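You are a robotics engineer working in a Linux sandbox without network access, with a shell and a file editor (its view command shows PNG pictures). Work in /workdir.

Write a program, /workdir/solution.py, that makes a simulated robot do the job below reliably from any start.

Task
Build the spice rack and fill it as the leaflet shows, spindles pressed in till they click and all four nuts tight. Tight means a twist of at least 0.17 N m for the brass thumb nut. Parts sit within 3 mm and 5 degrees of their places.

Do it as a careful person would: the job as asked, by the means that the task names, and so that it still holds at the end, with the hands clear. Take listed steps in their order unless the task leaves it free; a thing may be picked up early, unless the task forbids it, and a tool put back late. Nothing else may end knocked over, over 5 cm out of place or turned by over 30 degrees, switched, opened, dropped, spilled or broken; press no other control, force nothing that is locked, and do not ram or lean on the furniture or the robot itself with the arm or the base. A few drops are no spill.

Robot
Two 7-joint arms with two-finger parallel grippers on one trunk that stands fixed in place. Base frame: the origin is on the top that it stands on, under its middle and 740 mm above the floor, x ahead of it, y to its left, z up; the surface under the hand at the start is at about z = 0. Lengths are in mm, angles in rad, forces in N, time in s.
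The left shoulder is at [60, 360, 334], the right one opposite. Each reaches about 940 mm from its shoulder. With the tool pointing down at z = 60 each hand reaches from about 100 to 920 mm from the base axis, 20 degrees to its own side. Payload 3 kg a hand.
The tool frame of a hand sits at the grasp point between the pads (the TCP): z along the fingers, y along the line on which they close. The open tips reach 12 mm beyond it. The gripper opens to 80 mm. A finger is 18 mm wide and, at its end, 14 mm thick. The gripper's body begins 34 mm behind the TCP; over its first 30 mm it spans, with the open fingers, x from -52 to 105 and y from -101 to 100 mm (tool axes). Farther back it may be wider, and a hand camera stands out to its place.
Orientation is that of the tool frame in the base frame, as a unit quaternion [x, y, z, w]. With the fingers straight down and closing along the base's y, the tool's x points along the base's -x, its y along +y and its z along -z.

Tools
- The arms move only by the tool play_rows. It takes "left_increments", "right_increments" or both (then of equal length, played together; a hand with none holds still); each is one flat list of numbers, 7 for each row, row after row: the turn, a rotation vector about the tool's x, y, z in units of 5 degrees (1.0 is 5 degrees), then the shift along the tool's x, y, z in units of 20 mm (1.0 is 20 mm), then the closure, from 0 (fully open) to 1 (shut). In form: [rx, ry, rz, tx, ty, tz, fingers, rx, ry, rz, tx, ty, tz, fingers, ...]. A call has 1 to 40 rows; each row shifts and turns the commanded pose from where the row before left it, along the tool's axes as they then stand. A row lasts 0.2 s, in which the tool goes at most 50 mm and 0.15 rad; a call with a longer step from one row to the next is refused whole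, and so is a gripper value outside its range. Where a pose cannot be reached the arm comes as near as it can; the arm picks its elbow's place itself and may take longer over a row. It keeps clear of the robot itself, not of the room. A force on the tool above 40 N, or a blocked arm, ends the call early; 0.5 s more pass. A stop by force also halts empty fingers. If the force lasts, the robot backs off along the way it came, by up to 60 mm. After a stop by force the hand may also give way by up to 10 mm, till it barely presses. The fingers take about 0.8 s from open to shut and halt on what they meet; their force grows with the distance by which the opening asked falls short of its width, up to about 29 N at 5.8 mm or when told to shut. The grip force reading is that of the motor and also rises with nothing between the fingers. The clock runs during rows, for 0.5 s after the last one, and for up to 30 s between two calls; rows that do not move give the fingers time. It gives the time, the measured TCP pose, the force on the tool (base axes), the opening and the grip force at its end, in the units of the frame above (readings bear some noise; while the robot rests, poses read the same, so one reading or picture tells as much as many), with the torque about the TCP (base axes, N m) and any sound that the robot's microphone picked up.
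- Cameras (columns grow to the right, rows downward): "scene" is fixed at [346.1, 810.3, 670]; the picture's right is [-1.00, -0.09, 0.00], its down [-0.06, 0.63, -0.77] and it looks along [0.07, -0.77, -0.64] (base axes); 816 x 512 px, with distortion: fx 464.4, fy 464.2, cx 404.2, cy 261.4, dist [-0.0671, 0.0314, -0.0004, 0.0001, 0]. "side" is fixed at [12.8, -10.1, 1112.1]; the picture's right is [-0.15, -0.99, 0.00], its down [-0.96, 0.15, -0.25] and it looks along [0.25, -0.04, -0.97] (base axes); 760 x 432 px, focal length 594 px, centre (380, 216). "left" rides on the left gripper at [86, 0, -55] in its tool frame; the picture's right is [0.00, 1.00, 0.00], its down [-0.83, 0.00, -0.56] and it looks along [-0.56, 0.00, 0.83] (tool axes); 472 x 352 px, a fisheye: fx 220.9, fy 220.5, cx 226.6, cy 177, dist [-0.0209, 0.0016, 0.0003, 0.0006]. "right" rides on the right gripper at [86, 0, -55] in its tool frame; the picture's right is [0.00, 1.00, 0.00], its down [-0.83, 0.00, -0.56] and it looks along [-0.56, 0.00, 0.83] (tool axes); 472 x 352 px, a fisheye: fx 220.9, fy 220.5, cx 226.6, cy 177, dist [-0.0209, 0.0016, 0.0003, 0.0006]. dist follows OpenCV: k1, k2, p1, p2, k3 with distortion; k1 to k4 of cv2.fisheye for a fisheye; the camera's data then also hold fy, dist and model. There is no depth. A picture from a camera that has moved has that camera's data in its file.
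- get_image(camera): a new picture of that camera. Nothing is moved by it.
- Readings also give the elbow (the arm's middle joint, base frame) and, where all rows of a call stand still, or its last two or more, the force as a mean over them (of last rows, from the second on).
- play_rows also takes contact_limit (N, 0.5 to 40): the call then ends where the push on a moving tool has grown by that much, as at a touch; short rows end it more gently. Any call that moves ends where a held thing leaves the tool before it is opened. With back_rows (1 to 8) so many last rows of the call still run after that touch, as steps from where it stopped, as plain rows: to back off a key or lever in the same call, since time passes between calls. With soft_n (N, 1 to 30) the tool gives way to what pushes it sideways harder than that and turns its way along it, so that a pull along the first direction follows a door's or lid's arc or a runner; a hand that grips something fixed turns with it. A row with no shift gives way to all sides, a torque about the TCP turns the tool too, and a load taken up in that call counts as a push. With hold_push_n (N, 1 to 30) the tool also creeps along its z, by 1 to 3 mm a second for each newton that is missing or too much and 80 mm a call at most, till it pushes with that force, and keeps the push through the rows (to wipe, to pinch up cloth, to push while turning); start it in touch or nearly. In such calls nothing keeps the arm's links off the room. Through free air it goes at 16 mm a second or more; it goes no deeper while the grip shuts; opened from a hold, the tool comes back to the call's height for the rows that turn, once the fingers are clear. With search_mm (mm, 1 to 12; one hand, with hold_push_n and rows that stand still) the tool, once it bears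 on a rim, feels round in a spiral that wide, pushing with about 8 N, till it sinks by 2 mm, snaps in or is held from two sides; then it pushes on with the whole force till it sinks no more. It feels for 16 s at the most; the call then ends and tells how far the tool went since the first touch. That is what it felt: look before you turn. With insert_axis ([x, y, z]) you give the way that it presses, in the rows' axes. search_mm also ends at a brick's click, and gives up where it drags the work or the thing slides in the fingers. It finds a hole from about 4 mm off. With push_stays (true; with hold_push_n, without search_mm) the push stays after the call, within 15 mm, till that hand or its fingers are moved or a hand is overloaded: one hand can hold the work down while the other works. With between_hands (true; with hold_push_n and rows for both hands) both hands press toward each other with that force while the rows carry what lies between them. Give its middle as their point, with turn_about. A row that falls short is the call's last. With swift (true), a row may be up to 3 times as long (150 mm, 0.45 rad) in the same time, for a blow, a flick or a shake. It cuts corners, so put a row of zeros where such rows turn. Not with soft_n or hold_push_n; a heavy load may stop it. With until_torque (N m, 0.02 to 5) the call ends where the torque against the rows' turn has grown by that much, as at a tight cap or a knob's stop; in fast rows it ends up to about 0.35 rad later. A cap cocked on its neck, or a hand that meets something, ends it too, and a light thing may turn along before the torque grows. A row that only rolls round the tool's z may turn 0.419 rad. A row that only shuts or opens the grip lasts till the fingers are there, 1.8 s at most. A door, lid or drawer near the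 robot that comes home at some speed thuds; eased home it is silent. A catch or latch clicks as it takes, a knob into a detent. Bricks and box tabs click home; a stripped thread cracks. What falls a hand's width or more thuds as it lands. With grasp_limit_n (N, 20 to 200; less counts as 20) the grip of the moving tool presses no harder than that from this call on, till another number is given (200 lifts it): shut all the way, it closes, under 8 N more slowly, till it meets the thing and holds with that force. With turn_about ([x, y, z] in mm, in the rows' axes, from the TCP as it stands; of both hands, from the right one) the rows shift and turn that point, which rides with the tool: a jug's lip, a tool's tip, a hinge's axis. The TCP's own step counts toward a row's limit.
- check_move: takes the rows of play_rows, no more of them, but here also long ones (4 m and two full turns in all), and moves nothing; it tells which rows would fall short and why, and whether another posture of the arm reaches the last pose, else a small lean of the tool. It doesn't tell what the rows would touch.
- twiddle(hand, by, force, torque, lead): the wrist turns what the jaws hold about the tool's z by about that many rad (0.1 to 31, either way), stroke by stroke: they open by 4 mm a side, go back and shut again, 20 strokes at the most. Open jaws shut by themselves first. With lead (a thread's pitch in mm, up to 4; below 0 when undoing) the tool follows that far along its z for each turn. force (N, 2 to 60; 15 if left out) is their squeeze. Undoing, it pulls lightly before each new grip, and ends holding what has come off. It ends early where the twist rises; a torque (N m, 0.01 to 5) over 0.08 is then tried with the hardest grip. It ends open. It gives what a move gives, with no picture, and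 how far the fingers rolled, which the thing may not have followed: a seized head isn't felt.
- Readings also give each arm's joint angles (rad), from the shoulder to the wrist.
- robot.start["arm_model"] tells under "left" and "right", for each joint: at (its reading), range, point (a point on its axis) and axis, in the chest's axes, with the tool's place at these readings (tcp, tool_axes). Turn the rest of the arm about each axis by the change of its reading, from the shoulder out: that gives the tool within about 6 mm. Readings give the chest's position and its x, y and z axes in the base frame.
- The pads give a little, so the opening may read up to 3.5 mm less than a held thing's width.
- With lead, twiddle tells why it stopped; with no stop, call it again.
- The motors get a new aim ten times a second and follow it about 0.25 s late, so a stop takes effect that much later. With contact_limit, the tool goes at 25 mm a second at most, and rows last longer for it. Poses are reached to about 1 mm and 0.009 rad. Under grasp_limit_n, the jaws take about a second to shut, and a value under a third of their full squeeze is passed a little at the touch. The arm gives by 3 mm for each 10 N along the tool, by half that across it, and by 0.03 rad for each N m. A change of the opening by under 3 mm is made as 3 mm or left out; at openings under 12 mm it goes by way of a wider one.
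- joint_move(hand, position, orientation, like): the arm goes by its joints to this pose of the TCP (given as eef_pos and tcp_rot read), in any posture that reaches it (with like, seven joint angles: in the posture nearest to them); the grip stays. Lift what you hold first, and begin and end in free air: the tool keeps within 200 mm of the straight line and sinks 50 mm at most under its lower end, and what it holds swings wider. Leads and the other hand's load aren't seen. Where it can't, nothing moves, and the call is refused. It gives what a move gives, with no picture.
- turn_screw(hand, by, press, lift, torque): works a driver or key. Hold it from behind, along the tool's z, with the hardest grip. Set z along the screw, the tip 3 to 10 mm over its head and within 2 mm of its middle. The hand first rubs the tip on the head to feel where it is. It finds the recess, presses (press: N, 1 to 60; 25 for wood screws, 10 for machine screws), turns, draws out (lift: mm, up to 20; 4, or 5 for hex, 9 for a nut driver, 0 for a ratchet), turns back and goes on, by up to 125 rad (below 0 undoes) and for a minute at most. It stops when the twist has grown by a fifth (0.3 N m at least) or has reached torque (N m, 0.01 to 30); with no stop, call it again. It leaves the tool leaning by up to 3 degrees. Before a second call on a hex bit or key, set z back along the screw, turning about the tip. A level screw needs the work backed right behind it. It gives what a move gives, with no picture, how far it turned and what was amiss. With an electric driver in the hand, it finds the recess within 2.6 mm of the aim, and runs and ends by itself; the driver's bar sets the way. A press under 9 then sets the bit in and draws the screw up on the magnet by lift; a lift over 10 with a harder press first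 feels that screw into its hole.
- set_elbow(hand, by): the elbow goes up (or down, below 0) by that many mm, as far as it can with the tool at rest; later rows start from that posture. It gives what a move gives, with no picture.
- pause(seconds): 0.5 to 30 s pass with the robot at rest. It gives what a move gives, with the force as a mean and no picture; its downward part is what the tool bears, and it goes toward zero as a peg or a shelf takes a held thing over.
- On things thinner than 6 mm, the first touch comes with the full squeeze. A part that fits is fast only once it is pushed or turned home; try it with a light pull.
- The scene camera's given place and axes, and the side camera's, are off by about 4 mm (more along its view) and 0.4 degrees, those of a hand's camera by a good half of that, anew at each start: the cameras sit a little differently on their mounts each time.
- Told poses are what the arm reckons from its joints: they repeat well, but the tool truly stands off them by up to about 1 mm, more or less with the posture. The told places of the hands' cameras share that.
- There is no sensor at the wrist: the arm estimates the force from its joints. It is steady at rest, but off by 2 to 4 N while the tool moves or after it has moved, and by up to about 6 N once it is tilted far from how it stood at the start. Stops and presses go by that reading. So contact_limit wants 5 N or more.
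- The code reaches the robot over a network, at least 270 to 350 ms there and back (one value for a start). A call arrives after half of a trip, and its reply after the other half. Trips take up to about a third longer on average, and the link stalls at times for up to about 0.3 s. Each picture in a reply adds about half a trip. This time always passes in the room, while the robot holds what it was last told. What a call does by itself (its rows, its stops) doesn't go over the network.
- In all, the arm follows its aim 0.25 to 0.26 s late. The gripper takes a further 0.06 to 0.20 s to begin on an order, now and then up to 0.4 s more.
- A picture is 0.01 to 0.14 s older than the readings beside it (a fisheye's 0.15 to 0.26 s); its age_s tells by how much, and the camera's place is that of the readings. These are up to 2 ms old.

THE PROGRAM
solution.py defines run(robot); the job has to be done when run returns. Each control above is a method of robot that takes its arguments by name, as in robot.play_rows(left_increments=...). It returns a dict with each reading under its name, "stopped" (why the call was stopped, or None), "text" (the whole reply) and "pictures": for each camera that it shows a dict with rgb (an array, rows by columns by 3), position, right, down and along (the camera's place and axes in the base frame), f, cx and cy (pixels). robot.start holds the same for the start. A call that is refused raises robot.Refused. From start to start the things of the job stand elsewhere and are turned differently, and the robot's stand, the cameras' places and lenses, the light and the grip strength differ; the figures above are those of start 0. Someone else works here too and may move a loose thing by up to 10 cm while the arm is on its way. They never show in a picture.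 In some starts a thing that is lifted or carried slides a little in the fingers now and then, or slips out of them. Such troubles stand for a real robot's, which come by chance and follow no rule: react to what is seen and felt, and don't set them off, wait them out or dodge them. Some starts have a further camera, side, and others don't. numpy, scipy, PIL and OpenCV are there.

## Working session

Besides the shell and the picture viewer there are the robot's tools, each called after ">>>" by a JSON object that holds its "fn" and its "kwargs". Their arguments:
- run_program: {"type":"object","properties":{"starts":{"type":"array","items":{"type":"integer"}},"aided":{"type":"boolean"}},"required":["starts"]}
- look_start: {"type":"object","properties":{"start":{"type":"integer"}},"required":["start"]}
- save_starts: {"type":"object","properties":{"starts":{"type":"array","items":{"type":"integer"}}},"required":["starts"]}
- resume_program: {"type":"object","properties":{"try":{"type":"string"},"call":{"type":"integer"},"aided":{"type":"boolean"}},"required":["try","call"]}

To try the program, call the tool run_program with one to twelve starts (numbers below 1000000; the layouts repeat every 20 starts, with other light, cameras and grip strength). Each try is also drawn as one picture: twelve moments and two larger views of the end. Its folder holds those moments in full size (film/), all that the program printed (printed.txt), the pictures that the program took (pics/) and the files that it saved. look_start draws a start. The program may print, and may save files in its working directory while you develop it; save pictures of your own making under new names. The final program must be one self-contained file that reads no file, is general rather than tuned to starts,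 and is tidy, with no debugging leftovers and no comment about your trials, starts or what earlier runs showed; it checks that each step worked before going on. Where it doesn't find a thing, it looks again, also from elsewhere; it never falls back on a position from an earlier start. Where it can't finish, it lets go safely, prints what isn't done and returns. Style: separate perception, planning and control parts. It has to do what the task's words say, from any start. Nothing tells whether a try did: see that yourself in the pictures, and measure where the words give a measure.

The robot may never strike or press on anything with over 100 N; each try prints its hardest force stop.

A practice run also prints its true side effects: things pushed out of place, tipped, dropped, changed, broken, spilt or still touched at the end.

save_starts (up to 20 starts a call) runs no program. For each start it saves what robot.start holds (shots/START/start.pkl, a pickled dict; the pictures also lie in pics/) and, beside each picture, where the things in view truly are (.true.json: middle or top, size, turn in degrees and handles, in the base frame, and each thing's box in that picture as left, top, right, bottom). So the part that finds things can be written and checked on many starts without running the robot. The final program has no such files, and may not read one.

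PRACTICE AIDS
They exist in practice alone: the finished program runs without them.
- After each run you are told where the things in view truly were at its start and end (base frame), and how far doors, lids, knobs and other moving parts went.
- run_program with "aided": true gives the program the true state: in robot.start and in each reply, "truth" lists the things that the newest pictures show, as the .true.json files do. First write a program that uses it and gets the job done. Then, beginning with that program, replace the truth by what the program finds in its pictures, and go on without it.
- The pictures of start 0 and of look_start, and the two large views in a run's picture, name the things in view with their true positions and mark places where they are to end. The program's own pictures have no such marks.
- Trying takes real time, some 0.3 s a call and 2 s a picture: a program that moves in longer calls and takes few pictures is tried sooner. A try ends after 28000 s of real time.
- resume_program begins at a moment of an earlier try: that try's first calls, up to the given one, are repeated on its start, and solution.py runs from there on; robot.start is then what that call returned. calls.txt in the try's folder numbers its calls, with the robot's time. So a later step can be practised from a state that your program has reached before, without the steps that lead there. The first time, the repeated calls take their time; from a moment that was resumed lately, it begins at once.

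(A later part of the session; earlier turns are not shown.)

```bash
cd /workdir; cat src/c2_search.py
```

```text
# ======================================================================================================
# Perception: searching the table
# ======================================================================================================

CELL = 4.0
WHOLE_TABLE = ((-90, 690), (-780, 780))


class Search:
    """Maps of where some views show things standing on the table, with what is known already left out.

    A spot lies under a thing only if the whole column over it has the thing's colour, so that even a
    single view gives a footprint.
    """

    def __init__(self, views, fixed, area=WHOLE_TABLE):
        self.views = views
        self.grid = np.stack(np.meshgrid(*(np.arange(*span, CELL) for span in area)), -1)
        self.sight = {view: view.sight(view.hand(4.0) + fixed, view.limbs) for view in views}
        self.unexplained = {view: np.ones_like(self.sight[view], bool) for view in views}
        self.rays, self.images = {}, {}

    def leave_out(self, solids):
        for view in self.views:
            sight = view.sight(solids)
            self.sight[view] = np.minimum(self.sight[view], sight)
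            self.unexplained[view] &= sight == FAR

    def _slice(self, view, z, colour):
        """For the grid at a height: whether the view can tell, the colour's likeness and the table's."""
        if (view, z) not in self.rays:
            points = np.dstack([self.grid, np.full(self.grid.shape[:2], z)])
            pixels = np.clip(np.round(view.pixels(points)), 0, view.lens.size - 1)
            self.rays[view, z] = ((pixels[..., 1] * view.lens.size[0] + pixels[..., 0]).astype(np.int32),
                                  np.linalg.norm(points - view.eye, axis=-1).astype(np.int16))
        for name in (colour, 'table'):
            if (view, name) not in self.images:
                self.images[view, name] = view.likeness(name)
        pixels, distances = self.rays[view, z]
        seen = self.sight[view].take(pixels) > distances
        if colour == 'warm':
            seen &= self.unexplained[view].take(pixels)
        return seen, self.images[view, colour].take(pixels), seen * self.images[view, 'table'].take(pixels)

    def footprints(self, colour, low, high):
        """Near 1 where the colour fills the heights from low to high, near -1 on bare table."""
        heights = sorted({round(z) for z in np.linspace(low, high, 2 + int((high - low) / 25))})
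        total, weight = 0.0, 0.03
        for view in self.views:
            seen, like, bare = zip(*(self._slice(view, z, colour) for z in heights))
            seen, like, bare = np.min(seen, 0), np.min(like, 0), np.max(bare, 0)
            nearness = np.float32(300) / self.rays[view, heights[0]][1]
            nearness *= nearness * nearness
            total = total + nearness * (seen * like - bare)
            weight = weight + nearness * np.maximum(seen, bare)
        return (total / weight).astype(np.float32)

    def peaks(self, scores, count, spacing):
        """The indices of the highest scores that lie at least the spacing apart."""
        scores, found = scores.copy(), []
        for _ in range(count):
            found.append(np.unravel_index(scores.argmax(), scores.shape))
            scores[np.linalg.norm(self.grid - self.grid[found[-1]], axis=-1) < spacing] = -np.inf
        return found

    def candidates(self, shape, count, full_turn=False):
        """The likeliest poses of a shape on the table, best first, each with a score up to 1."""
        solids = [solid for solid in shape if solid.colour and solid.extent[0] * solid.extent[1] > 70]
        spans = [(s.frame[2, 3] - s.extent[2] + 2, s.frame[2, 3] + s.extent[2] - 2) for s in solids]
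        maps = [self.footprints(solid.colour, *span) for solid, span in zip(solids, spans)]
        ground = self.footprints(solids[0].colour, 2, np.max(spans))
        reach = max(np.linalg.norm(solid.frame[:2, 3]) + np.linalg.norm(solid.extent[:2]) for solid in solids)
        steps = CELL * np.arange(-int(reach / CELL) - 5, int(reach / CELL) + 6)
        spots = np.stack([*np.meshgrid(steps, steps), np.zeros((len(steps),) * 2)], -1)
        turns = 1 if all(s.is_round and tilt_of(s.frame) < 0.1 for s in solids) else int(reach / 2.2) + 6
        yaws = np.arange(turns * (1 + full_turn)) * np.pi / turns

        def mean_over(area, values):
            return cv2.filter2D(values, -1, (area / area.sum()).astype(np.float32), borderType=cv2.BORDER_CONSTANT)

        scores = []
        for yaw in yaws:
            turned = carry(turn(z=-yaw), spots)
            distances = [solid.distance(turned + (0, 0, solid.frame[2, 3])) for solid in solids]
            inside = np.mean([mean_over(distance < -1.5, values) for distance, values in zip(distances, maps)], 0)
            around = -mean_over(np.abs(np.min(distances, 0) - 8) < 5, ground)
            scores.append(np.minimum(inside, (inside + 2 * around) / 3))
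        best, which = np.max(scores, 0), np.argmax(scores, 0)
        return [(float(best[i]), on_table(*self.grid[i], yaws[which[i]])) for i in self.peaks(best, count, 20)]

    def diagram(self):
        """A score, the leaflet's pose, and the colours of its row of jar lids from left to right."""
        height, pitch = DIAGRAM_DISCS[0, 2], DIAGRAM_DISCS[1, 0] - DIAGRAM_DISCS[0, 0]
        maps = {colour: cv2.GaussianBlur(self.footprints(colour, height, height), (0, 0), 1.2) for colour in COLOURS}
        best = (-np.inf, None, None)
        for red, green in itertools.product(*(self.peaks(maps[colour], 8, 25) for colour in ('red', 'green'))):
            for order in itertools.permutations(COLOURS):
                step = (self.grid[green] - self.grid[red]) / (order.index('green') - order.index('red'))
                row = self.grid[red] + np.outer(np.arange(4) - order.index('red'), step)
                facing = step[0] * row[0, 1] > step[1] * row[0, 0]
                if facing and abs(np.linalg.norm(step) - pitch) < 7:
                    cells = (row - self.grid[0, 0]) / CELL
                    score = np.mean([sample(maps[colour], cell[None, None])[0, 0] for colour, cell in zip(order, cells)])
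                    if score > best[0]:
                        middle = on_table(*row.mean(0), np.arctan2(step[1], step[0]))
                        best = (score, middle @ shift(*-DIAGRAM_DISCS.mean(0)[:2]), order)
        return best


def darkness(views, frame, spots, plain_spots, others):
    """By how much some spots of a part look darker than others that pair with them, as a logarithm."""
    total, weight = 0.0, 1e-30
    points = carry(frame, [spots, plain_spots])
    for view in views:
        ranges = np.linalg.norm(points[0] - view.eye, axis=-1)
        weights = view.sees(points, others).all(0) * ((view.eye[2] - points[0, :, 2]) / ranges ** 2) ** 4
        values = np.log(sample(view.relative()[..., 0].copy(), view.pixels(points)) + 0.05)
        total, weight = total + weights @ (values[1] - values[0]), weight + weights.sum()
    return total / weight


def bare_share(views, solid, others):
    """The share of a solid's top in whose place the views show bare table."""
    spans = np.maximum(solid.half[:2] * (0.7 if solid.is_round else 1) - 4, 0)
    grid = np.meshgrid(*(np.linspace(-span, span, int(span / 6) + 2) for span in spans), solid.half[2] - 3)
    points = carry(solid.frame, np.stack(grid, -1).reshape(-1, 3))
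    total, weight = 0.0, 0.2
    for view in views:
        seen = view.sees(points, others) * np.minimum(250 / np.linalg.norm(points - view.eye, axis=1), 1) ** 3
        if seen.any():
            total += (seen * sample(view.likeness('table'), view.pixels(points)[None])[0]).mean()
            weight += seen.mean()
    return total / weight


class Bench:
    """What is believed about the things on the table, kept up to date from views."""

    def __init__(self, fixed):
        self.fixed, self.jar_order = fixed, None
        self.leaflet, self.shelf, self.holder = Thing('leaflet'), Thing('shelf'), Thing('holder')
        self.things = [self.leaflet, *(Thing(f'{colour} jar') for colour in COLOURS), self.shelf, self.holder,
                       Thing('back board', shift(z=16), self.holder),
                       *(Thing('spindle', shift(x, 48, 6), self.holder) for x in (-50, 0, 50)),
                       *map(Thing, ['grooved rail', 'bored rail'] + 2 * ['end board'] + 4 * ['nut'])]

    def of(self, kind):
        return [thing for thing in self.things if thing.kind == kind]

    def missing(self):
        return [thing for thing in self.things if thing.missing]

    def loose(self):
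        """The parts that stand on the table by themselves."""
        return [thing for thing in self.things if thing.support is None and not thing.missing
                and thing not in (self.leaflet, self.shelf, self.holder)]

    def solids(self, *without):
        """The solids of all things in known places, but for some things and what they support."""
        return [solid for thing in self.things if not thing.root.missing and thing not in without
                and thing.root not in without for solid in thing.solids()]

    def outline(self, thing):
        """The shape of a thing together with what it supports."""
        return thing.shape + [s.moved(part.place) for part in self.things if part.support is thing for s in part.shape]

    def fit(self, thing, frame, views, reaches=(8, 4, 2, 2), **options):
        freedom = STANDING_ROUND if thing.shape[0].is_round else STANDING
        return Fit(self.outline(thing), frame, views, self.fixed + self.solids(thing), freedom, reaches, **options)

    def take_stock(self, views):
        """Searches the whole table for the missing things."""
        search = Search(views, self.fixed)
        search.leave_out(self.solids())
        for thing in self.missing():
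            if thing is self.leaflet:
                score, frame, self.jar_order = search.diagram()
                note(f'leaflet {score:.2f} {self.jar_order}', 2)
                if score > 0.45:
                    thing.place, thing.missing = self.fit(thing, frame, views).frame, False
            else:
                self._spot(thing, search, (4, 2, 2))
            if not thing.missing:
                search.leave_out([s for part in self.things if part.root is thing for s in part.solids()])

    def _spot(self, thing, search, reaches):
        """Takes the best of the places that a search offers for a thing, if it is good enough."""
        best, before = 0.75, thing.place
        offers = search.candidates(self.outline(thing), 3, thing is self.holder)
        for score, frame in offers:
            if score > max(0.35, offers[0][0] - 0.15):
                if before is not None and thing.shape[0].is_round:
                    frame = pose(frame[:3, 3], before[:3, :3])
                elif before is not None and thing is not self.holder and (inverse(before) @ frame)[0, 0] < 0:
                    frame = frame @ turn(z=np.pi)
                fit = self.fit(thing, frame, search.views, reaches)
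                merit = score + 0.6 * fit.share
                if before is not None:
                    merit += 0.15 * (np.linalg.norm(frame[:2, 3] - before[:2, 3]) < 15)
                note(f'  spot {thing.kind} {score:.2f} {fit.share:.2f} {np.round(fit.frame[:2, 3])}' + (f' d {np.round(fit.frame[:2, 3] - before[:2, 3], 1)}' if before is not None else ''), 3)
                if merit > best:
                    best, thing.place, thing.missing = merit, fit.frame, False

    def tell_apart(self, shelf_views, views):
        """Settles on which side of the shelf the groove lies, and which rail is the bored one."""
        side = [(x, STUD_Y, SHELF_TOP) for x in (-100, -84, -28, 28, 84, 100)]
        groove = darkness(shelf_views, self.shelf.frame, side, np.multiply(side, (1, -1, 1)), self.fixed + self.solids(self.shelf))
        if groove < 0:
            self.shelf.place = self.shelf.place @ turn(z=np.pi)
        rails = sorted(self.of('grooved rail') + self.of('bored rail'), key=lambda rail: self.holes(rail, views))
        rails[0].kind, rails[1].kind = 'grooved rail', 'bored rail'
        note(f'groove {groove:.2f} holes {np.round([self.holes(r, views) for r in rails], 2)}', 2)

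    def holes(self, rail, views):
        """How plainly a rail shows the three holes of the bored one."""
        spots = [(x, 0, 10) for x in SPINDLE_X]
        return darkness(views, rail.frame, spots, np.add(spots, (20, 0, 0)), self.fixed + self.solids(rail))

    def examine(self, thing, views):
        """Settles from close by what the look at the whole left open about a part that is to be taken."""
        if thing.kind == 'back board' and thing.support is self.holder:
            fit = Fit(thing.shape, thing.frame, views, self.fixed + self.solids(thing), (6, 0.7, 0, 0, 0, 0.5), pivot=thing.frame)
            note(f'  board {np.round(fit.values[[0, 1, 5]], 1)} {fit.share:.2f}', 3)
            thing.place = inverse(self.holder.frame) @ fit.frame

    def follow_up(self, views, target):
        """Finds the target anew near its place, and any thing that the views show to have been moved."""
        for thing in self.things:
            if thing.support is None and not thing.missing and thing is not self.leaflet:
                others = self.fixed + self.solids(thing)
                thing.missing = thing is target or bare_share(views, thing.solids()[0], others) > 0.25
        for thing in sorted(self.missing(), key=lambda thing: thing is not target):
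            reach = 130 + np.linalg.norm(thing.shape[0].half[:2])
            search = Search(views, self.fixed, [(middle - reach, middle + reach) for middle in thing.place[:2, 3]])
            search.leave_out(self.solids())
            self._spot(thing, search, (8, 4, 2, 2))
```

```bash
cd /workdir; cat src/d_kinematics.py src/e_planning.py
```

```text
# ======================================================================================================
# Planning: the arms' kinematics and bodies
# ======================================================================================================

WRIST_SWINGS = np.radians([0, 180, *np.outer([-1, 1], [4, 9, 16, 24, 34, 45, 58, 72, 90, 110, 130, 155]).ravel()])


def angle_about(axis, first, second):
    return np.arctan2((np.cross(first, second) * axis).sum(-1), (first * second).sum(-1))


def joint_angles(axes, tool):
    """The angle at each joint, from the axis before it to the one after it."""
    axes = np.broadcast_arrays(np.array([1.0, 0, 0]), *axes, tool[..., :3, 0])
    return np.stack([angle_about(axes[i], axes[i - 1], axes[i + 1]) for i in range(1, 8)], -1)


def row_of(start, end, count, radius):
    return [(*p, radius) for p in np.linspace(start, end, count)]


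def hand_spheres(opening):
    """The hand in the tool frame: fingers, body, cable box, camera and flange."""
    spheres = []
    for side in (-1, 1):
        y = side * (opening / 2 + 7)
        spheres += row_of((-3, y, 5), (-3, y, -11), 3, 7) + row_of((3, y, 5), (3, y, -11), 3, 7)
        spheres += [(0, y + side * 9, -25, 11)]
        spheres += row_of((side * 11, -91, -44), (side * 11, 91, -44), 15, 10.5)
        spheres += row_of((-40, side * 5, -52), (-40, side * 5, -66), 2, 14)
        spheres += [(0, side * 62, -122, 26)]
    spheres += row_of((0, -74, -76), (0, 74, -76), 7, 30)
    spheres += [(91, 0, -58, 22), (65, 0, -76, 10), (45, 0, -85, 10), (0, 0, -130, 46), (0, 0, -165, 46)]
    return np.array(spheres, float)


class Chain:
    """One arm's kinematics, for many postures at a time, and its links as spheres."""

    def __init__(self, model, chest):
        self.zero = np.array(model['at'], float)
        self.low, self.high = np.array(model['range'], float).T
        self.points = np.array(model['point'], float) + chest
        self.axes = unit(np.array(model['axis'], float))
        axes = Rotation.from_matrix(np.array(model['tool_axes'], float).T).as_matrix()
        self.tool = pose(np.array(model['tcp'], float) + chest, axes)
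        self.shoulder = self.points[0]
        self.sense = self.axes[0, 2]
        self.cross = np.array([np.cross(np.eye(3), a) for a in self.axes])
        self.links, self.body = self._link_spheres()
        self._wrist_and_elbow()
        x, y, height = self.shoulder
        self.stand = [cylinder(72, (0, 140), x=x, y=y), cylinder(58, (140, height), x=x, y=y),
                      box((x - 154, x), (y - 80, y + 80), (0, 110)), box((x - 130, x + 20), (y - 95, y + 95), (0, 35))]

    def _link_spheres(self):
        p, a = self.points, self.axes
        along = self.tool[:3, 2]
        forearm = unit(np.sign(a[4] @ (p[4] - p[3])) * a[4])
        upper = unit(p[2] - p[1])
        parts = [(0, row_of(p[1] - 72 * a[1], p[1] + 72 * a[1], 3, 60)),
                 (1, row_of(p[1] + 90 * upper, p[1] + 250 * upper, 4, 60)),
                 (2, row_of(p[3] - 58 * a[3], p[3] + 58 * a[3], 3, 58)),
                 (3, row_of(p[4] - 310 * forearm, p[4] - 215 * forearm, 3, 60)),
                 (4, row_of(p[4] - 160 * forearm + 62 * a[5], p[4] - 55 * forearm + 85 * a[5], 3, 42)
                  + row_of(p[4], p[4] + 76 * a[5], 2, 54)),
                 (5, row_of(self.tool[:3, 3] - 205 * along, self.tool[:3, 3] - 250 * along, 2, 50))]
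        return (np.concatenate([[link] * len(s) for link, s in parts]), np.concatenate([s for _, s in parts]))

    def motions(self, postures):
        """For each posture, how each link has moved from the model's posture."""
        angles = (postures - self.zero)[:, :, None, None]
        steps = np.zeros(postures.shape + (4, 4))
        rotations = np.eye(3) + np.sin(angles) * self.cross + (1 - np.cos(angles)) * (self.cross @ self.cross)
        steps[..., :3, :3] = rotations
        steps[..., :3, 3] = self.points - np.einsum('njab,jb->nja', rotations, self.points)
        steps[..., 3, 3] = 1
        for joint in range(1, 7):
            steps[:, joint] = steps[:, joint - 1] @ steps[:, joint]
        return steps

    def forward(self, postures):
        return self.motions(np.atleast_2d(postures))[:, 6] @ self.tool

    def spheres(self, postures, hand):
        """Centres of the links' spheres and of the hand's, for each posture."""
        motions = self.motions(np.atleast_2d(postures))
        frames = motions[:, self.links]
        links = np.einsum('nsab,sb->nsa', frames[..., :3, :3], self.body[:, :3]) + frames[..., :3, 3]
        tools = motions[:, 6] @ self.tool
        return links, hand[:, :3] @ tools[:, :3, :3].transpose(0, 2, 1) + tools[:, None, :3, 3]

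    def filled(self, posture, hand):
        """The spheres (x, y, z, radius) of the links and of the hand in one posture."""
        return np.column_stack([np.concatenate(self.spheres(posture, hand), 1)[0], [*self.body[:, 3], *hand[:, 3]]])

    def solve(self, goals, seeds, rounds=30):
        """Postures near the seeds that put the tool at the goals, and which of them do."""
        postures = np.array(seeds, float)
        for _ in range(rounds + 1):
            motions = self.motions(postures)
            tools = motions[:, 6] @ self.tool
            miss = np.hstack([(goals[:, :3, 3] - tools[:, :3, 3]) / 300,
                              rotation_vector(goals[:, :3, :3] @ tools[:, :3, :3].transpose(0, 2, 1))])
            reached = np.abs(miss).max(1) < 1e-3
            if reached.all():
                break
            axes = np.einsum('njab,jb->nja', motions[..., :3, :3], self.axes)
            points = np.einsum('njab,jb->nja', motions[..., :3, :3], self.points) + motions[..., :3, 3]
            columns = np.concatenate([np.cross(axes, tools[:, None, :3, 3] - points) / 300, axes], 2)
            gram = columns.transpose(0, 2, 1) @ columns + 2e-3 * np.eye(6)
            step = (columns @ np.linalg.solve(gram, miss[..., None]))[..., 0]
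            step /= np.maximum(np.abs(step).max(1, keepdims=True) / 0.45, 1)
            postures = np.clip(postures + step, self.low + 0.04, self.high - 0.04)
        return postures, reached

    def _wrist_and_elbow(self):
        """The wrist's place in the tool frame, and a table of the arm's triangle over the elbow's angle."""
        p, a = self.points, self.axes
        wrist = p[4] + (p[5] - p[4]) @ a[4] * a[4]
        x, y, z = carry(inverse(self.tool), wrist)
        self.wrist_out, self.wrist_back = np.hypot(x, y), -z
        self.wrist_sense = np.sign(a[5] @ np.cross(self.tool[:3, 2], wrist - self.tool[:3, 3]))
        bends = Rotation.from_rotvec((self.zero[3] - np.linspace(3.1, 0.55, 80))[:, None] * a[3])
        spans = bends.apply(self.shoulder - p[3]) + p[3] - wrist
        self.triangle = (np.linalg.norm(spans, axis=1), angle_about(a[3], unit(spans), a[4]),
                         angle_about(a[3], unit(spans), bends.apply(a[2])))

    def postures_for(self, goals):
        """Closed-form postures for each goal, with the wrist set all round the tool; NaN where there is none."""
        along = goals[:, None, :3, 2]
        flange = goals[:, None, :3, 3] - self.wrist_back * along
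        side = unit(np.cross(along, self.shoulder - flange))
        out = np.cos(WRIST_SWINGS)[:, None] * np.cross(side, along) + np.sin(WRIST_SWINGS)[:, None] * side
        sixth = self.wrist_sense * np.cross(along, out)
        span = self.shoulder - flange - self.wrist_out * out
        lengths, *angles = self.triangle
        fore, upper = (np.interp(np.linalg.norm(span, axis=-1, keepdims=True), lengths, np.unwrap(angle), np.nan, np.nan)
                       for angle in angles)
        span = unit(span)
        across = np.cross(sixth, span)
        cosine = np.cos(fore) / (np.linalg.norm(across, axis=-1, keepdims=True) + 1e-9)
        sine = np.sqrt(np.where(np.abs(cosine) < 1, 1 - cosine ** 2, np.nan))
        found = []
        for branch in (1, -1):
            fifth = cosine * np.cross(unit(across), sixth) + branch * sine * unit(across)
            fourth = unit(np.cross(span, fifth)) * np.sign(np.sin(fore))
            third = np.cos(upper) * span + np.sin(upper) * np.cross(fourth, span)
            for flip in (1, -1):
                second = flip * unit(np.cross(self.axes[0], third))
                seventh = along * np.sign(self.axes[6] @ self.tool[:3, 2])
                found.append(joint_angles([self.axes[0], second, third, fourth, fifth, sixth, seventh], goals[:, None]))
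        postures = np.concatenate(found, 1) + self.zero - joint_angles(self.axes, self.tool)
        middle = (self.low + self.high) / 2
        return (postures - middle + np.pi) % (2 * np.pi) - np.pi + middle

    def slack(self, postures):
        return np.minimum(postures - self.low, self.high - postures)


# ======================================================================================================
# Planning: free space, postures and routes
# ======================================================================================================

POLE = [cylinder(52, (0, 70)), box((-130, 76), 60, (0, 140)),
        cylinder(26, (0, 1000)).moved(shift(z=120) @ turn(y=-0.23))]
WALL = box((790, 900), 4000, (-100, 2000))


def gap_to_solids(centres, radii, solids):
    """The least gap between any solid and the spheres of each row."""
    gaps = np.full(len(centres), 200.0)
    low, high = centres.min((0, 1)), centres.max((0, 1))
    for solid in solids:
        middle = solid.frame[:3, 3]
        if np.linalg.norm(middle - np.clip(middle, low, high)) - np.linalg.norm(solid.half) < 120:
            gaps = np.minimum(gaps, (solid.distance(centres) - radii).min(1))
    return gaps


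def gap_to_spheres(centres, radii, others, other_radii):
    squares = ((centres ** 2).sum(-1)[:, :, None] + (others ** 2).sum(-1)[:, None]
               - 2 * centres @ others.transpose(0, 2, 1))
    return (np.sqrt(np.maximum(squares, 0)) - radii[:, None] - other_radii).min((1, 2))


def shortfall(value, least, ample):
    """Nothing for an ample value, rising to 1 at the least allowed, infinite below that."""
    return np.where(value < least, np.inf, np.clip((ample - value) / (ample - least), 0, 1) ** 2)


def joint_strain(chain, postures):
    """How near postures come to the joints' limits, and how far they are from a plain elbow-up one."""
    strain = (shortfall(chain.slack(postures).min(-1), 0.06, 0.3) + shortfall(postures[..., 3], 0.62, 1.0)
              + 0.3 * np.abs(postures[..., [2, 4]]).sum(-1))
    return np.where(np.isnan(strain), np.inf, strain)


def posture_distance(first, second):
    return np.linalg.norm((first - second) * (1, 1, 0.8, 0.8, 0.5, 0.5, 0.2), axis=-1)


class Space:
    """What one arm has to keep clear of: things, the table, itself and the other arm."""

    def __init__(self, chain, other, things, other_spheres=None):
        self.chain, self.things, self.other = chain, list(things), other_spheres
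        self.fixed = POLE + other.stand + [cylinder(60, (274, 400), x=other.shoulder[0], y=other.shoulder[1])]

    def hand_gaps(self, tools, hand):
        """Gap from the hand's body and fingers to the things, for tool poses alone."""
        centres = hand[:, :3] @ tools[:, :3, :3].transpose(0, 2, 1) + tools[:, None, :3, 3]
        body = hand[:, 2] < -30
        above = (centres[:, body, 2] - hand[body, 3]).min(1)
        return np.minimum(gap_to_solids(centres, hand[:, 3], self.things), above)

    def gaps(self, postures, hand):
        """Gaps of the hand to the room, of the links to the room, and of all to the robot itself."""
        chain = self.chain
        links, tool = chain.spheres(postures, hand)
        radii, far = chain.body[:, 3], chain.links >= 2
        of_hand = np.minimum(gap_to_solids(tool, hand[:, 3], self.things + [WALL]), (tool[..., 2] - hand[:, 3]).min(1))
        of_links = np.minimum(gap_to_solids(links[:, far], radii[far], self.things + [WALL]),
                              (links[..., 2] - radii).min(1))
        outer = np.concatenate([links[:, chain.links >= 4], tool], 1)
        outer_radii = np.concatenate([radii[chain.links >= 4], hand[:, 3]])
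        inner = chain.links <= 1
        own = np.minimum.reduce([gap_to_solids(outer, outer_radii, chain.stand + self.fixed),
                                 gap_to_solids(links[:, far], radii[far], chain.stand + self.fixed),
                                 gap_to_spheres(outer, outer_radii, links[:, inner], radii[inner])])
        if self.other is not None:
            every = np.concatenate([links, tool], 1)
            own = np.minimum(own, gap_to_spheres(every, np.concatenate([radii, hand[:, 3]]),
                                                 self.other[None, :, :3], self.other[:, 3]))
        return of_hand, of_links, own

    def strain(self, postures, hand):
        """How awkward each posture is; infinite where it cannot be used."""
        _, of_links, own = self.gaps(postures, hand)
        return shortfall(of_links, 10, 40) + 2.5 * shortfall(own, 7, 55) + joint_strain(self.chain, postures)

    def reach(self, strokes, hand):
        """For each stroke (tool poses that follow each other), the easiest postures and their strain."""
        strokes = np.asarray(strokes)
        choices = self.chain.postures_for(strokes[:, 0])
        least = joint_strain(self.chain, choices)
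        order = np.argsort(least, 1)
        best = np.zeros(strokes.shape[:2] + (7,))
        strains = np.full(len(strokes), np.inf)
        for ranks in (order[:, :1], order[:, 1:5], order[:, 5:24]):
            which, column = np.nonzero(np.take_along_axis(least, ranks, 1) < strains[:, None] - 0.1)
            postures = choices[which, ranks[which, column]][:, None]
            strain = np.zeros(len(which))
            for index in range(strokes.shape[1]):
                if not len(which):
                    break
                solved, good = self.chain.solve(strokes[which, index], postures[:, -1], 10)
                good &= np.abs(solved - postures[:, -1]).max(1) < 1.0
                strain = np.maximum(strain, self.strain(solved, hand))
                good &= strain < strains[which]
                postures = np.concatenate([postures, solved[:, None]], 1)[good]
                which, strain = which[good], strain[good]
            for row, found, value in zip(which, postures, strain):
                if value < strains[row]:
                    best[row], strains[row] = found[1:], value
        return best, strains

    def route(self, start, goal, hand, seed=0):
        """Postures that lead from the start to the goal by straight joint moves, or None."""
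        ends = np.array([start, goal])
        at_ends = np.array(self.gaps(ends, hand)).T
        lean = max(np.arccos(-self.chain.forward(ends)[:, 2, 2].clip(-1, 1)).max() + 0.25, 0.9)

        def clear(postures):
            away = np.abs(postures[:, None] - ends).max(2)[:, :, None]
            needed = np.minimum((at_ends - 3 + 50 * away).min(1), (25, 30, 25))
            upright = self.chain.forward(postures)[:, 2, 2] < -np.cos(lean)
            return (np.array(self.gaps(postures, hand)).T >= needed).all(1) & upright

        def free(first, second):
            return clear(np.linspace(first, second, int(np.abs(second - first).max() / 0.04) + 2)).all()

        if free(start, goal):
            return [goal]
        stops = self._stops(ends, np.random.default_rng(seed))
        nodes = np.concatenate([ends, stops[clear(stops)]])
        lengths = posture_distance(nodes[:, None], nodes) + 0.3
        known = set()
        for _ in range(250):
            before = dijkstra(np.where(np.isfinite(lengths), lengths, 0), indices=1, return_predecessors=True)[1]
            path = [0]
            while path[-1] > 1 or len(path) == 1:
                path.append(before[path[-1]])
            if path[-1] < 0:
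                return None
            for edge in zip(path, path[1:]):
                if edge not in known and not free(nodes[edge[0]], nodes[edge[1]]):
                    lengths[edge] = lengths[edge[::-1]] = np.inf
                    break
                known.add(edge)
            else:
                return list(nodes[path[1:]])
        return None

    def _stops(self, ends, random):
        """Postures to pass through: above both ends, above the way between them, and round about."""
        chain = self.chain
        shares = np.concatenate([np.repeat([0, 1], 14), random.uniform(0, 1, 24)])[:, None]
        postures = ends[0] + shares * (ends[1] - ends[0])
        goals = chain.forward(postures)
        goals[:, 2, 3] += np.resize([40, 80, 130, 200, 260], len(goals))
        loose = np.arange(len(goals)) % 14 >= 4
        goals[loose, :2, 3] += random.normal(0, 80, (loose.sum(), 2))
        raised = chain.solve(goals, postures)[0]
        choices = chain.postures_for(goals)
        easy = np.nan_to_num(choices[np.arange(len(goals)), joint_strain(chain, choices).argmin(1)])
        scattered = raised + random.normal(0, 0.25, raised.shape)
        return np.clip(np.concatenate([raised, easy[::2], scattered[::2]]), chain.low + 0.1, chain.high - 0.1)


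def resting_postures(chain):
    """High, folded postures in which an arm is out of the other's way."""
    outward = np.sign(chain.shoulder[1]) * chain.sense
    return np.array([[outward * bearing, -0.45, 0, 1.75, 0, 1.6, -0.8] for bearing in (0.6, 0.0, 1.1, 1.6, 2.2, -0.5)])
```

```bash
cd /workdir; cat src/f_grasps.py
```

```text
# ======================================================================================================
# Planning: grasps and transfers
# ======================================================================================================

DOWN = turn(y=np.pi)
CEILING = 108.0
TILTS = (0.0, 0.12, 0.24, 0.36, 0.48, 0.62, 0.76, 0.9, 1.1, 1.3, 1.5)


def raised(frame, height):
    return shift(z=height) @ frame


class Hold:
    """How a kind of part is held: the TCP's height on it, the jaws' reading, and the freedom that is left.

    `turns` counts the turns about z that leave the part as it is, and `offsets` maps places along the
    part to how unwelcome they are. The hand may tilt about the line on which its jaws close.
    """

    def __init__(self, height, width, turns, offsets, most_tilt, across=0.0, spare=18.0):
        self.width, self.wide, self.loose = width, width + spare, width + spare - 5
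        self.turns = np.array([turn(z=2 * np.pi * i / turns) for i in range(turns)])
        tilts = sorted({sign * tilt for tilt in TILTS for sign in (1, -1) if tilt <= most_tilt})
        self.grasps = np.array([shift(x, 0, max(height, 1.5 + 12 * np.cos(t) + 9 * abs(np.sin(t))))
                                @ turn(z=across) @ DOWN @ turn(y=t) for x in offsets for t in tilts])
        self.costs = np.array([cost + 2.5 * abs(t) for cost in offsets.values() for t in tilts])


RAIL_HOLD = Hold(13.5, 19.3, 2, {-50: 0, -25: 0.8, 0: 0.8, 50: 0.9, -85: 1.2, 85: 1.8, -110: 2.5, 110: 2.5}, 0.9)
HOLDS = {
    'shelf': Hold(24.5, 12.5, 2, {0: 0}, 0.24, across=np.pi / 2, spare=27),
    'back board': Hold(50, 8.6, 2, {-28: 0, 0: 0.4, 28: 0.6, -55: 0.6, 55: 1.0, -85: 2.0, 85: 2.0}, 0.9),
    'spindle': Hold(54, 12.8, 24, {0: 0}, 0.9),
    'end board': Hold(44, 21.6, 2, {0: 0, -16: 0.5, 16: 0.5}, 1.3),
    'grooved rail': RAIL_HOLD,
    'bored rail': RAIL_HOLD,
    'nut': Hold(14, 21.0, 24, {0: 0}, 0.9),
    **{f'{colour} jar': Hold(85, 43.5, 24, {0: 0}, 1.5) for colour in COLOURS},
}


class Seat:
    """Where a kind of part belongs on the shelf.

    `entry` tells how far above that it meets what it goes into, and `resting` how far above that it
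    comes to rest before it is pressed or turned home.
    """

    def __init__(self, kind, place, entry, resting=0.0):
        self.kind, self.place, self.entry, self.resting = kind, place, entry, resting


def seats_of(jar_order):
    """The leaflet's steps, in their order."""
    return [Seat('back board', shift(0, STUD_Y, 12), 6),
            *(Seat('spindle', shift(x, -STUD_Y, 8), 10, 3) for x in SPINDLE_X),
            *(Seat('end board', on_table(x, 0, np.pi / 2, SHELF_TOP), 71) for x in (STUD_X, -STUD_X)),
            Seat('grooved rail', shift(0, STUD_Y, 68), 21), Seat('bored rail', shift(0, -STUD_Y, 68), 21),
            *(Seat('nut', shift(x * STUD_X, y * STUD_Y, 78), 11, 6) for x, y in ((1, 1), (-1, -1), (1, -1), (-1, 1))),
            *(Seat(f'{colour} jar', shift(x, 0, 10), 8) for colour, x in zip(jar_order, POCKET_X))]


class Stop:
    """One end of a transfer: the part's pose, and the arm's postures above it and at it."""

    def __init__(self, cost, frame=None, postures=None):
        self.cost, self.frame, self.postures = cost, frame, postures


def stops_at(space, frames, grasps, opening, least_lift, near=None):
    """For each grasp, the easiest way down to a part that may stand in any of the poses."""
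    hand = hand_spheres(opening)
    tools = frames @ grasps[:, None]
    costs = 2 * shortfall(space.hand_gaps(tools.reshape(-1, 4, 4), hand), 1.4, 8).reshape(tools.shape[:2])
    postures, strains = np.zeros(costs.shape + (2, 7)), np.full(costs.shape, np.inf)
    for lift, extra in ((max(CEILING - frames[0, 2, 3], least_lift), 0.0), (least_lift, 1.0)):
        wanted = np.isfinite(costs) & (strains.min(1, keepdims=True) > 2 * extra)
        if wanted.any():
            found, strain = space.reach(np.stack([raised(tools[wanted], lift), tools[wanted]], 1), hand)
            better = strain + extra < strains[wanted]
            postures[wanted] = np.where(better[:, None, None], found, postures[wanted])
            strains[wanted] = np.minimum(strain + extra, strains[wanted])
    costs += strains
    order = costs if near is None else costs + 0.25 * posture_distance(postures[:, :, 0], near)
    return [Stop(costs[i, j], frames[j], postures[i, j]) for i, j in enumerate(order.argmin(1))]


class Transfer:
    """One arm takes a thing and sets it down: at its seat, or for the time being on the table."""

    def __init__(self, arm, thing, grasp, start, end, cost, seat=None):
        self.arm, self.thing, self.grasp, self.start, self.end = arm, thing, grasp, start, end
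        self.cost, self.seat = cost, seat


def cheapest(options):
    options = [option for option in options if option is not None and np.isfinite(option.cost)]
    return min(options, key=lambda option: option.cost, default=None)


class Planner:
    """Chooses arms, grasps and places to put things by, from what is believed about the table."""

    def __init__(self, arms, bench):
        self.arms, self.bench = arms, bench

    def space(self, arm, *without, alone=False):
        return Space(arm.chain, arm.other.chain, self.bench.solids(*without), None if alone else arm.other.body())

    def stops(self, arm, thing, frame, grasps, opening, seat=None, without=(), near=None):
        """The ways down to a thing, if it stood at the frame."""
        hold = HOLDS[thing.kind]
        space = self.space(arm, thing, *without, alone=True)
        space.things += [s.moved(frame) for s in thing.shape[thing.kind == 'shelf':]]
        found = stops_at(space, frame @ hold.turns, grasps, opening, max(seat.entry + 14, 36) if seat else 36, near)
        if seat and seat.kind == 'nut':
            for stop, grasp in zip(found, grasps):
                stop.cost += self._twirling(space, stop, grasp) if np.isfinite(stop.cost) else 0
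        return found

    @staticmethod
    def _twirling(space, stop, grasp):
        """The strain of turning the hand all round over a stud, which takes an upright hand."""
        if tilt_of(DOWN @ grasp) > 0.11:
            return np.inf
        postures = np.tile(stop.postures[1], (16, 1))
        postures[:, 6] = np.linspace(space.chain.low[6], space.chain.high[6], 16)
        of_hand, _, own = space.gaps(postures, hand_spheres(36))
        return float(shortfall(of_hand.min(), 1.0, 1.5) + shortfall(own.min(), 8, 40))

    def transfer(self, things, goal, seat=None, without=(), arms=None):
        """The easiest way for one arm to bring one of the things straight to the goal."""
        hold, best = HOLDS[things[0].kind], None
        for low, high in ((-1, 0.65), (0.65, 1.7), (1.7, np.inf)):
            chosen = np.flatnonzero((hold.costs > low) & (hold.costs <= high))
            if seat and seat.kind == 'nut':
                chosen = chosen[hold.costs[chosen] == 0]
            for arm in arms or self.arms:
                if not len(chosen) or best and best.cost < low + 0.6:
                    continue
                ends = self.stops(arm, things[0], goal, hold.grasps[chosen], hold.loose, seat, without)
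                usable = [(i, end) for i, end in zip(chosen, ends) if hold.costs[i] + end.cost < (best.cost if best else np.inf)]
                for thing in things if usable else ():
                    starts = self.stops(arm, thing, thing.frame, hold.grasps[[i for i, _ in usable]], hold.wide, None, without)
                    best = cheapest([best] + [Transfer(arm, thing, hold.grasps[i], start, end, hold.costs[i] + start.cost + end.cost, seat)
                                              for (i, end), start in zip(usable, starts)])
        return best

    def free_spots(self, thing, count, shun=()):
        """Poses for a thing on the open table before the robot, the roomiest and handiest first."""
        yaws = [0.0] if thing.shape[0].is_round else np.arange(6) * np.pi / 6
        frames = np.array([on_table(x, y, yaw) for yaw in yaws for x in range(180, 520, 20) for y in range(-380, 381, 20)])
        spheres = thing.shape[0].spheres(25)
        centres = spheres[:, :3] @ frames[:, :3, :3].transpose(0, 2, 1) + frames[:, None, :3, 3]
        room = gap_to_solids(centres, spheres[:, 3], self.bench.solids(thing) + self.bench.fixed + list(shun))
        reach = np.array([np.linalg.norm(frames[:, :2, 3] - arm.chain.shoulder[:2], axis=1) for arm in self.arms])
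        costs = (2 * shortfall(room, 22, 110) + (np.maximum(330 - reach, 0) / 100 + np.maximum(reach - 640, 0) / 100).sum(0)
                 + 0.3 * np.linalg.norm(frames[:, :2, 3] - (330, 0), axis=1) / 200)
        spots = []
        while len(spots) < count and np.isfinite(costs.min()):
            spots.append(frames[costs.argmin()])
            alike = np.abs(frames[:, :2, 0] @ spots[-1][:2, 0]) > 0.8
            costs[alike & (np.linalg.norm(frames[:, :2, 3] - spots[-1][:2, 3], axis=1) < 70)] = np.inf
        return spots

    def relay(self, things, seat, bound):
        """A first leg to a free spot from where the thing can be brought to its seat, if both cost less than the bound."""
        best = None
        for spot in self.free_spots(things[0], 6):
            second = self.transfer([Thing(seat.kind, spot)], self.bench.shelf.frame @ seat.place, seat)
            first = second and second.cost < bound - 1.5 and self.transfer(things, spot)
            if first and first.cost + second.cost + 1.5 < bound:
                best, bound = first, first.cost + second.cost + 1.5
                if second.cost < 1.5 and first.end.cost < 1.5:
                    break
        return best

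    def clearing(self, things, seat):
        """A transfer that takes a loose thing out of the hand's way."""
        goal = self.bench.shelf.frame @ seat.place
        places = [goal] + [thing.frame for thing in things]
        shunned = [cylinder(110, (0, 50)).moved(pose((*place[:2, 3], 0))) for place in places]
        for other in self.bench.loose():
            if other not in things and min(other.solids()[0].distance(place[:3, 3]) for place in places) < 130:
                spots = self.free_spots(things[0], 1)
                if self.transfer(things, goal, seat, [other]) or spots and self.transfer(things, spots[0], None, [other]):
                    best = cheapest(self.transfer([other], spot) for spot in self.free_spots(other, 3, shunned))
                    if best:
                        return best
        return None

    def next_transfer(self, seat):
        """What to do next so that the seat gets its part."""
        things = [thing for thing in self.bench.of(seat.kind) if not thing.fitted]
        direct = self.transfer(things, self.bench.shelf.frame @ seat.place, seat)
        if direct and direct.cost < 3 or things[0].support is self.bench.holder and direct:
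            return direct
        relay = things[0].support is None and self.relay(things, seat, direct.cost if direct else np.inf)
        return relay or direct or self.clearing(things, seat)

    def hardship(self, frame, seats, bound):
        """How hard the rack would be to build on a shelf at the frame; infinite once that passes the bound."""
        shelf, total = self.bench.shelf, 0.0
        place, shelf.place = shelf.place, frame
        for seat in seats[11:7:-1] + seats[5::-1]:
            thing, hold = self.bench.of(seat.kind)[0], HOLDS[seat.kind]
            if thing.support is None:
                easy = hold.costs < 0.7
                cost = min(stop.cost + extra for arm in self.arms for extra, stop in zip(hold.costs[easy], self.stops(
                    arm, thing, frame @ seat.place, hold.grasps[easy], hold.loose, seat, self.bench.loose())))
            else:
                transfer = self.transfer(self.bench.of(seat.kind), frame @ seat.place, seat, self.bench.loose())
                cost = transfer.cost if transfer else np.inf
            total += max(cost - 1.5, 0)
            if total >= bound:
                break
        shelf.place = place
        return total if total < bound else np.inf

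    def better_site(self, seats):
        """A transfer of the shelf to where the hands get at it, if they hardly do where it stands."""
        shelf, best = self.bench.shelf, None
        bound = self.hardship(shelf.frame, seats, np.inf) - 4
        note(f'hardship {bound + 4:.1f}', 2)
        for spot in self.free_spots(shelf, 10) if bound > 0 else ():
            transfer = self.transfer([shelf], spot)
            hardship = self.hardship(transfer.end.frame, seats, bound) if transfer else np.inf
            note(f'  site {np.round(spot[:2, 3])} {np.degrees(yaw_of(spot)):.0f} {transfer and transfer.cost} {hardship:.1f}', 3)
            if hardship < bound:
                best, bound = transfer, hardship - 1
                if bound <= 0:
                    break
        return best

    def hemmed_in(self, seats):
        """A transfer that takes a part away from where the growing rack would shut it in."""
        bench = self.bench
        loose = bench.loose()
        for thing in loose:
            if bench.shelf.solids()[0].distance(thing.frame[:3, 3]) < 140:
                hold = HOLDS[thing.kind]
                rack = [Thing(seat.kind, seat.place, bench.shelf) for seat in seats[:[s.kind for s in seats].index(thing.kind)]]
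                bench.things += rack
                later = min(stop.cost + extra for arm in self.arms for extra, stop in zip(
                    hold.costs, self.stops(arm, thing, thing.frame, hold.grasps, hold.wide, None, loose)))
                del bench.things[-len(rack):]
                if later > 3.5:
                    best = cheapest(self.transfer([thing], spot) for spot in self.free_spots(thing, 2))
                    if best and best.cost < later - 1:
                        return best
        return None


# ======================================================================================================
# Planning: travel and places to look from
# ======================================================================================================

UNSEEN = [box((-100, 800), 2000, (0, 130)), box((440, 800), 2000, (0, 270))]
LOOKOUTS = [[(170, 50), (400, 90), (400, 330), (350, 560), (130, 650)],
            [(280, -40), (470, 200), (280, 220), (300, 430), (480, 470), (240, 660), (0, 620)]]
LOOKOUT_HEIGHT = 420.0


class Navigator:
    """Finds routes for the arms, and postures from which to look."""

    def __init__(self, bench):
        self.bench = bench

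    def space(self, arm):
        unseen = UNSEEN if self.bench.leaflet.missing else []
        return Space(arm.chain, arm.other.chain, self.bench.solids() + unseen, arm.other.body())

    def route(self, arm, goal):
        """Keeps above the height of all parts wherever the two ends allow it."""
        space, hand = self.space(arm), arm.hand()
        lowest = (arm.chain.spheres([arm.posture, goal], hand)[1][..., 2] - hand[:, 3]).min()
        if lowest > CEILING - 18:
            space.things.append(box((-200, 800), 2000, (0, CEILING - 25)))
        return space.route(arm.posture, goal, hand) or self.space(arm).route(arm.posture, goal, hand, seed=1)

    def ways_aside(self, arm, postures, hand):
        """Postures for the other arm that leave room for these, the best first; none if there is room."""
        def room(spheres):
            return min(gap_to_spheres(*spheres_of, spheres[None, :, :3], spheres[:, 3]).min(), 90)

        other = arm.other
        spheres_of = np.concatenate(arm.chain.spheres(postures, hand), 1), np.append(arm.chain.body[:, 3], hand[:, 3])
        rests = resting_postures(other.chain)
        rooms = np.array([room(other.chain.filled(rest, other.hand())) for rest in rests])
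        if other.tool[2, 3] > 380 and room(other.body()) > rooms.max() - 8:
            return []
        return rests[np.argsort(4 * np.arange(len(rests)) - rooms)]

    def lookout(self, arm, x, y):
        """A posture that has the camera look straight down from high above a spot, or None."""
        heading = np.arctan2(y - arm.chain.shoulder[1], x - arm.chain.shoulder[0])
        turns = np.array([0, 0.8, -0.8])
        tools = [[on_table(x, y, heading + np.pi / 2 + angle, LOOKOUT_HEIGHT) @ turn(x=np.pi) @ inverse(arm.lens.seat)]
                 for angle in turns]
        postures, strains = self.space(arm).reach(tools, arm.hand())
        best = (strains + np.abs(turns)).argmin()
        return postures[best, 0] if np.isfinite(strains[best]) else None

    def _ease(self, space, postures, hand):
        return space.strain(postures, hand) + 2 * shortfall(space.gaps(postures, hand)[0], 10, 20)

    def round_of(self, arm, frame):
        """Four postures above a thing that differ only by the wrist's turn."""
        space, hand, chain = self.space(arm), arm.hand(), arm.chain
        space.other = None
        heading = np.arctan2(*(frame[:2, 3] - chain.shoulder[:2])[::-1])
        choices = np.array(list(itertools.product((0, 70, -70), (0, 70, -70), (0, 0.3, -0.3, 0.55))))
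        tools = [[on_table(*frame[:2, 3], heading, 160 + 60 * abs(tilt)) @ shift(x, y) @ DOWN @ turn(y=tilt)] for x, y, tilt in choices]
        postures, strains = space.reach(tools, hand)
        rounds = np.repeat(postures, 4, 1)
        rounds[..., 6] = (chain.low[6] + chain.high[6]) / 2 + np.array([-2.2, -0.75, 0.75, 2.2])
        costs = strains + self._ease(space, rounds.reshape(-1, 7), hand).reshape(-1, 4).max(1) + np.abs(choices) @ (0.01, 0.01, 2)
        return rounds[costs.argmin()] if np.isfinite(costs.min()) else []

    def side_view(self, arm, posture, target):
        """A posture near the given one from which the camera sees a point from another side, or None."""
        space, chain = self.space(arm), arm.chain
        choices = np.array(list(itertools.product((1.57, -1.57, 1.05, -1.05, 2.1, -2.1), (0, 60))))
        tools = np.array([raised(chain.forward(posture)[0], height) @ turn(z=angle) for angle, height in choices])
        seeds = posture + np.outer(choices[:, 0], np.eye(7)[6]) * np.sign(chain.axes[6] @ chain.tool[:3, 2])
        postures, reached = chain.solve(tools, np.clip(seeds, chain.low, chain.high))
        eyes = (tools @ arm.lens.seat)[:, :3, 3]
        hidden = [nearest_hit(eye, unit(target - eye)[None], space.things)[0] < np.linalg.norm(target - eye) - 30 for eye in eyes]
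        costs = (self._ease(space, postures, arm.hand()) + np.abs(np.abs(choices[:, 0]) - 1.57) + choices[:, 1] / 200
                 + 0.15 * posture_distance(postures, arm.posture) + 1.5 * np.array(hidden) + np.where(reached, 0, np.inf))
        return postures[costs.argmin()] if np.isfinite(costs.min()) else None
```

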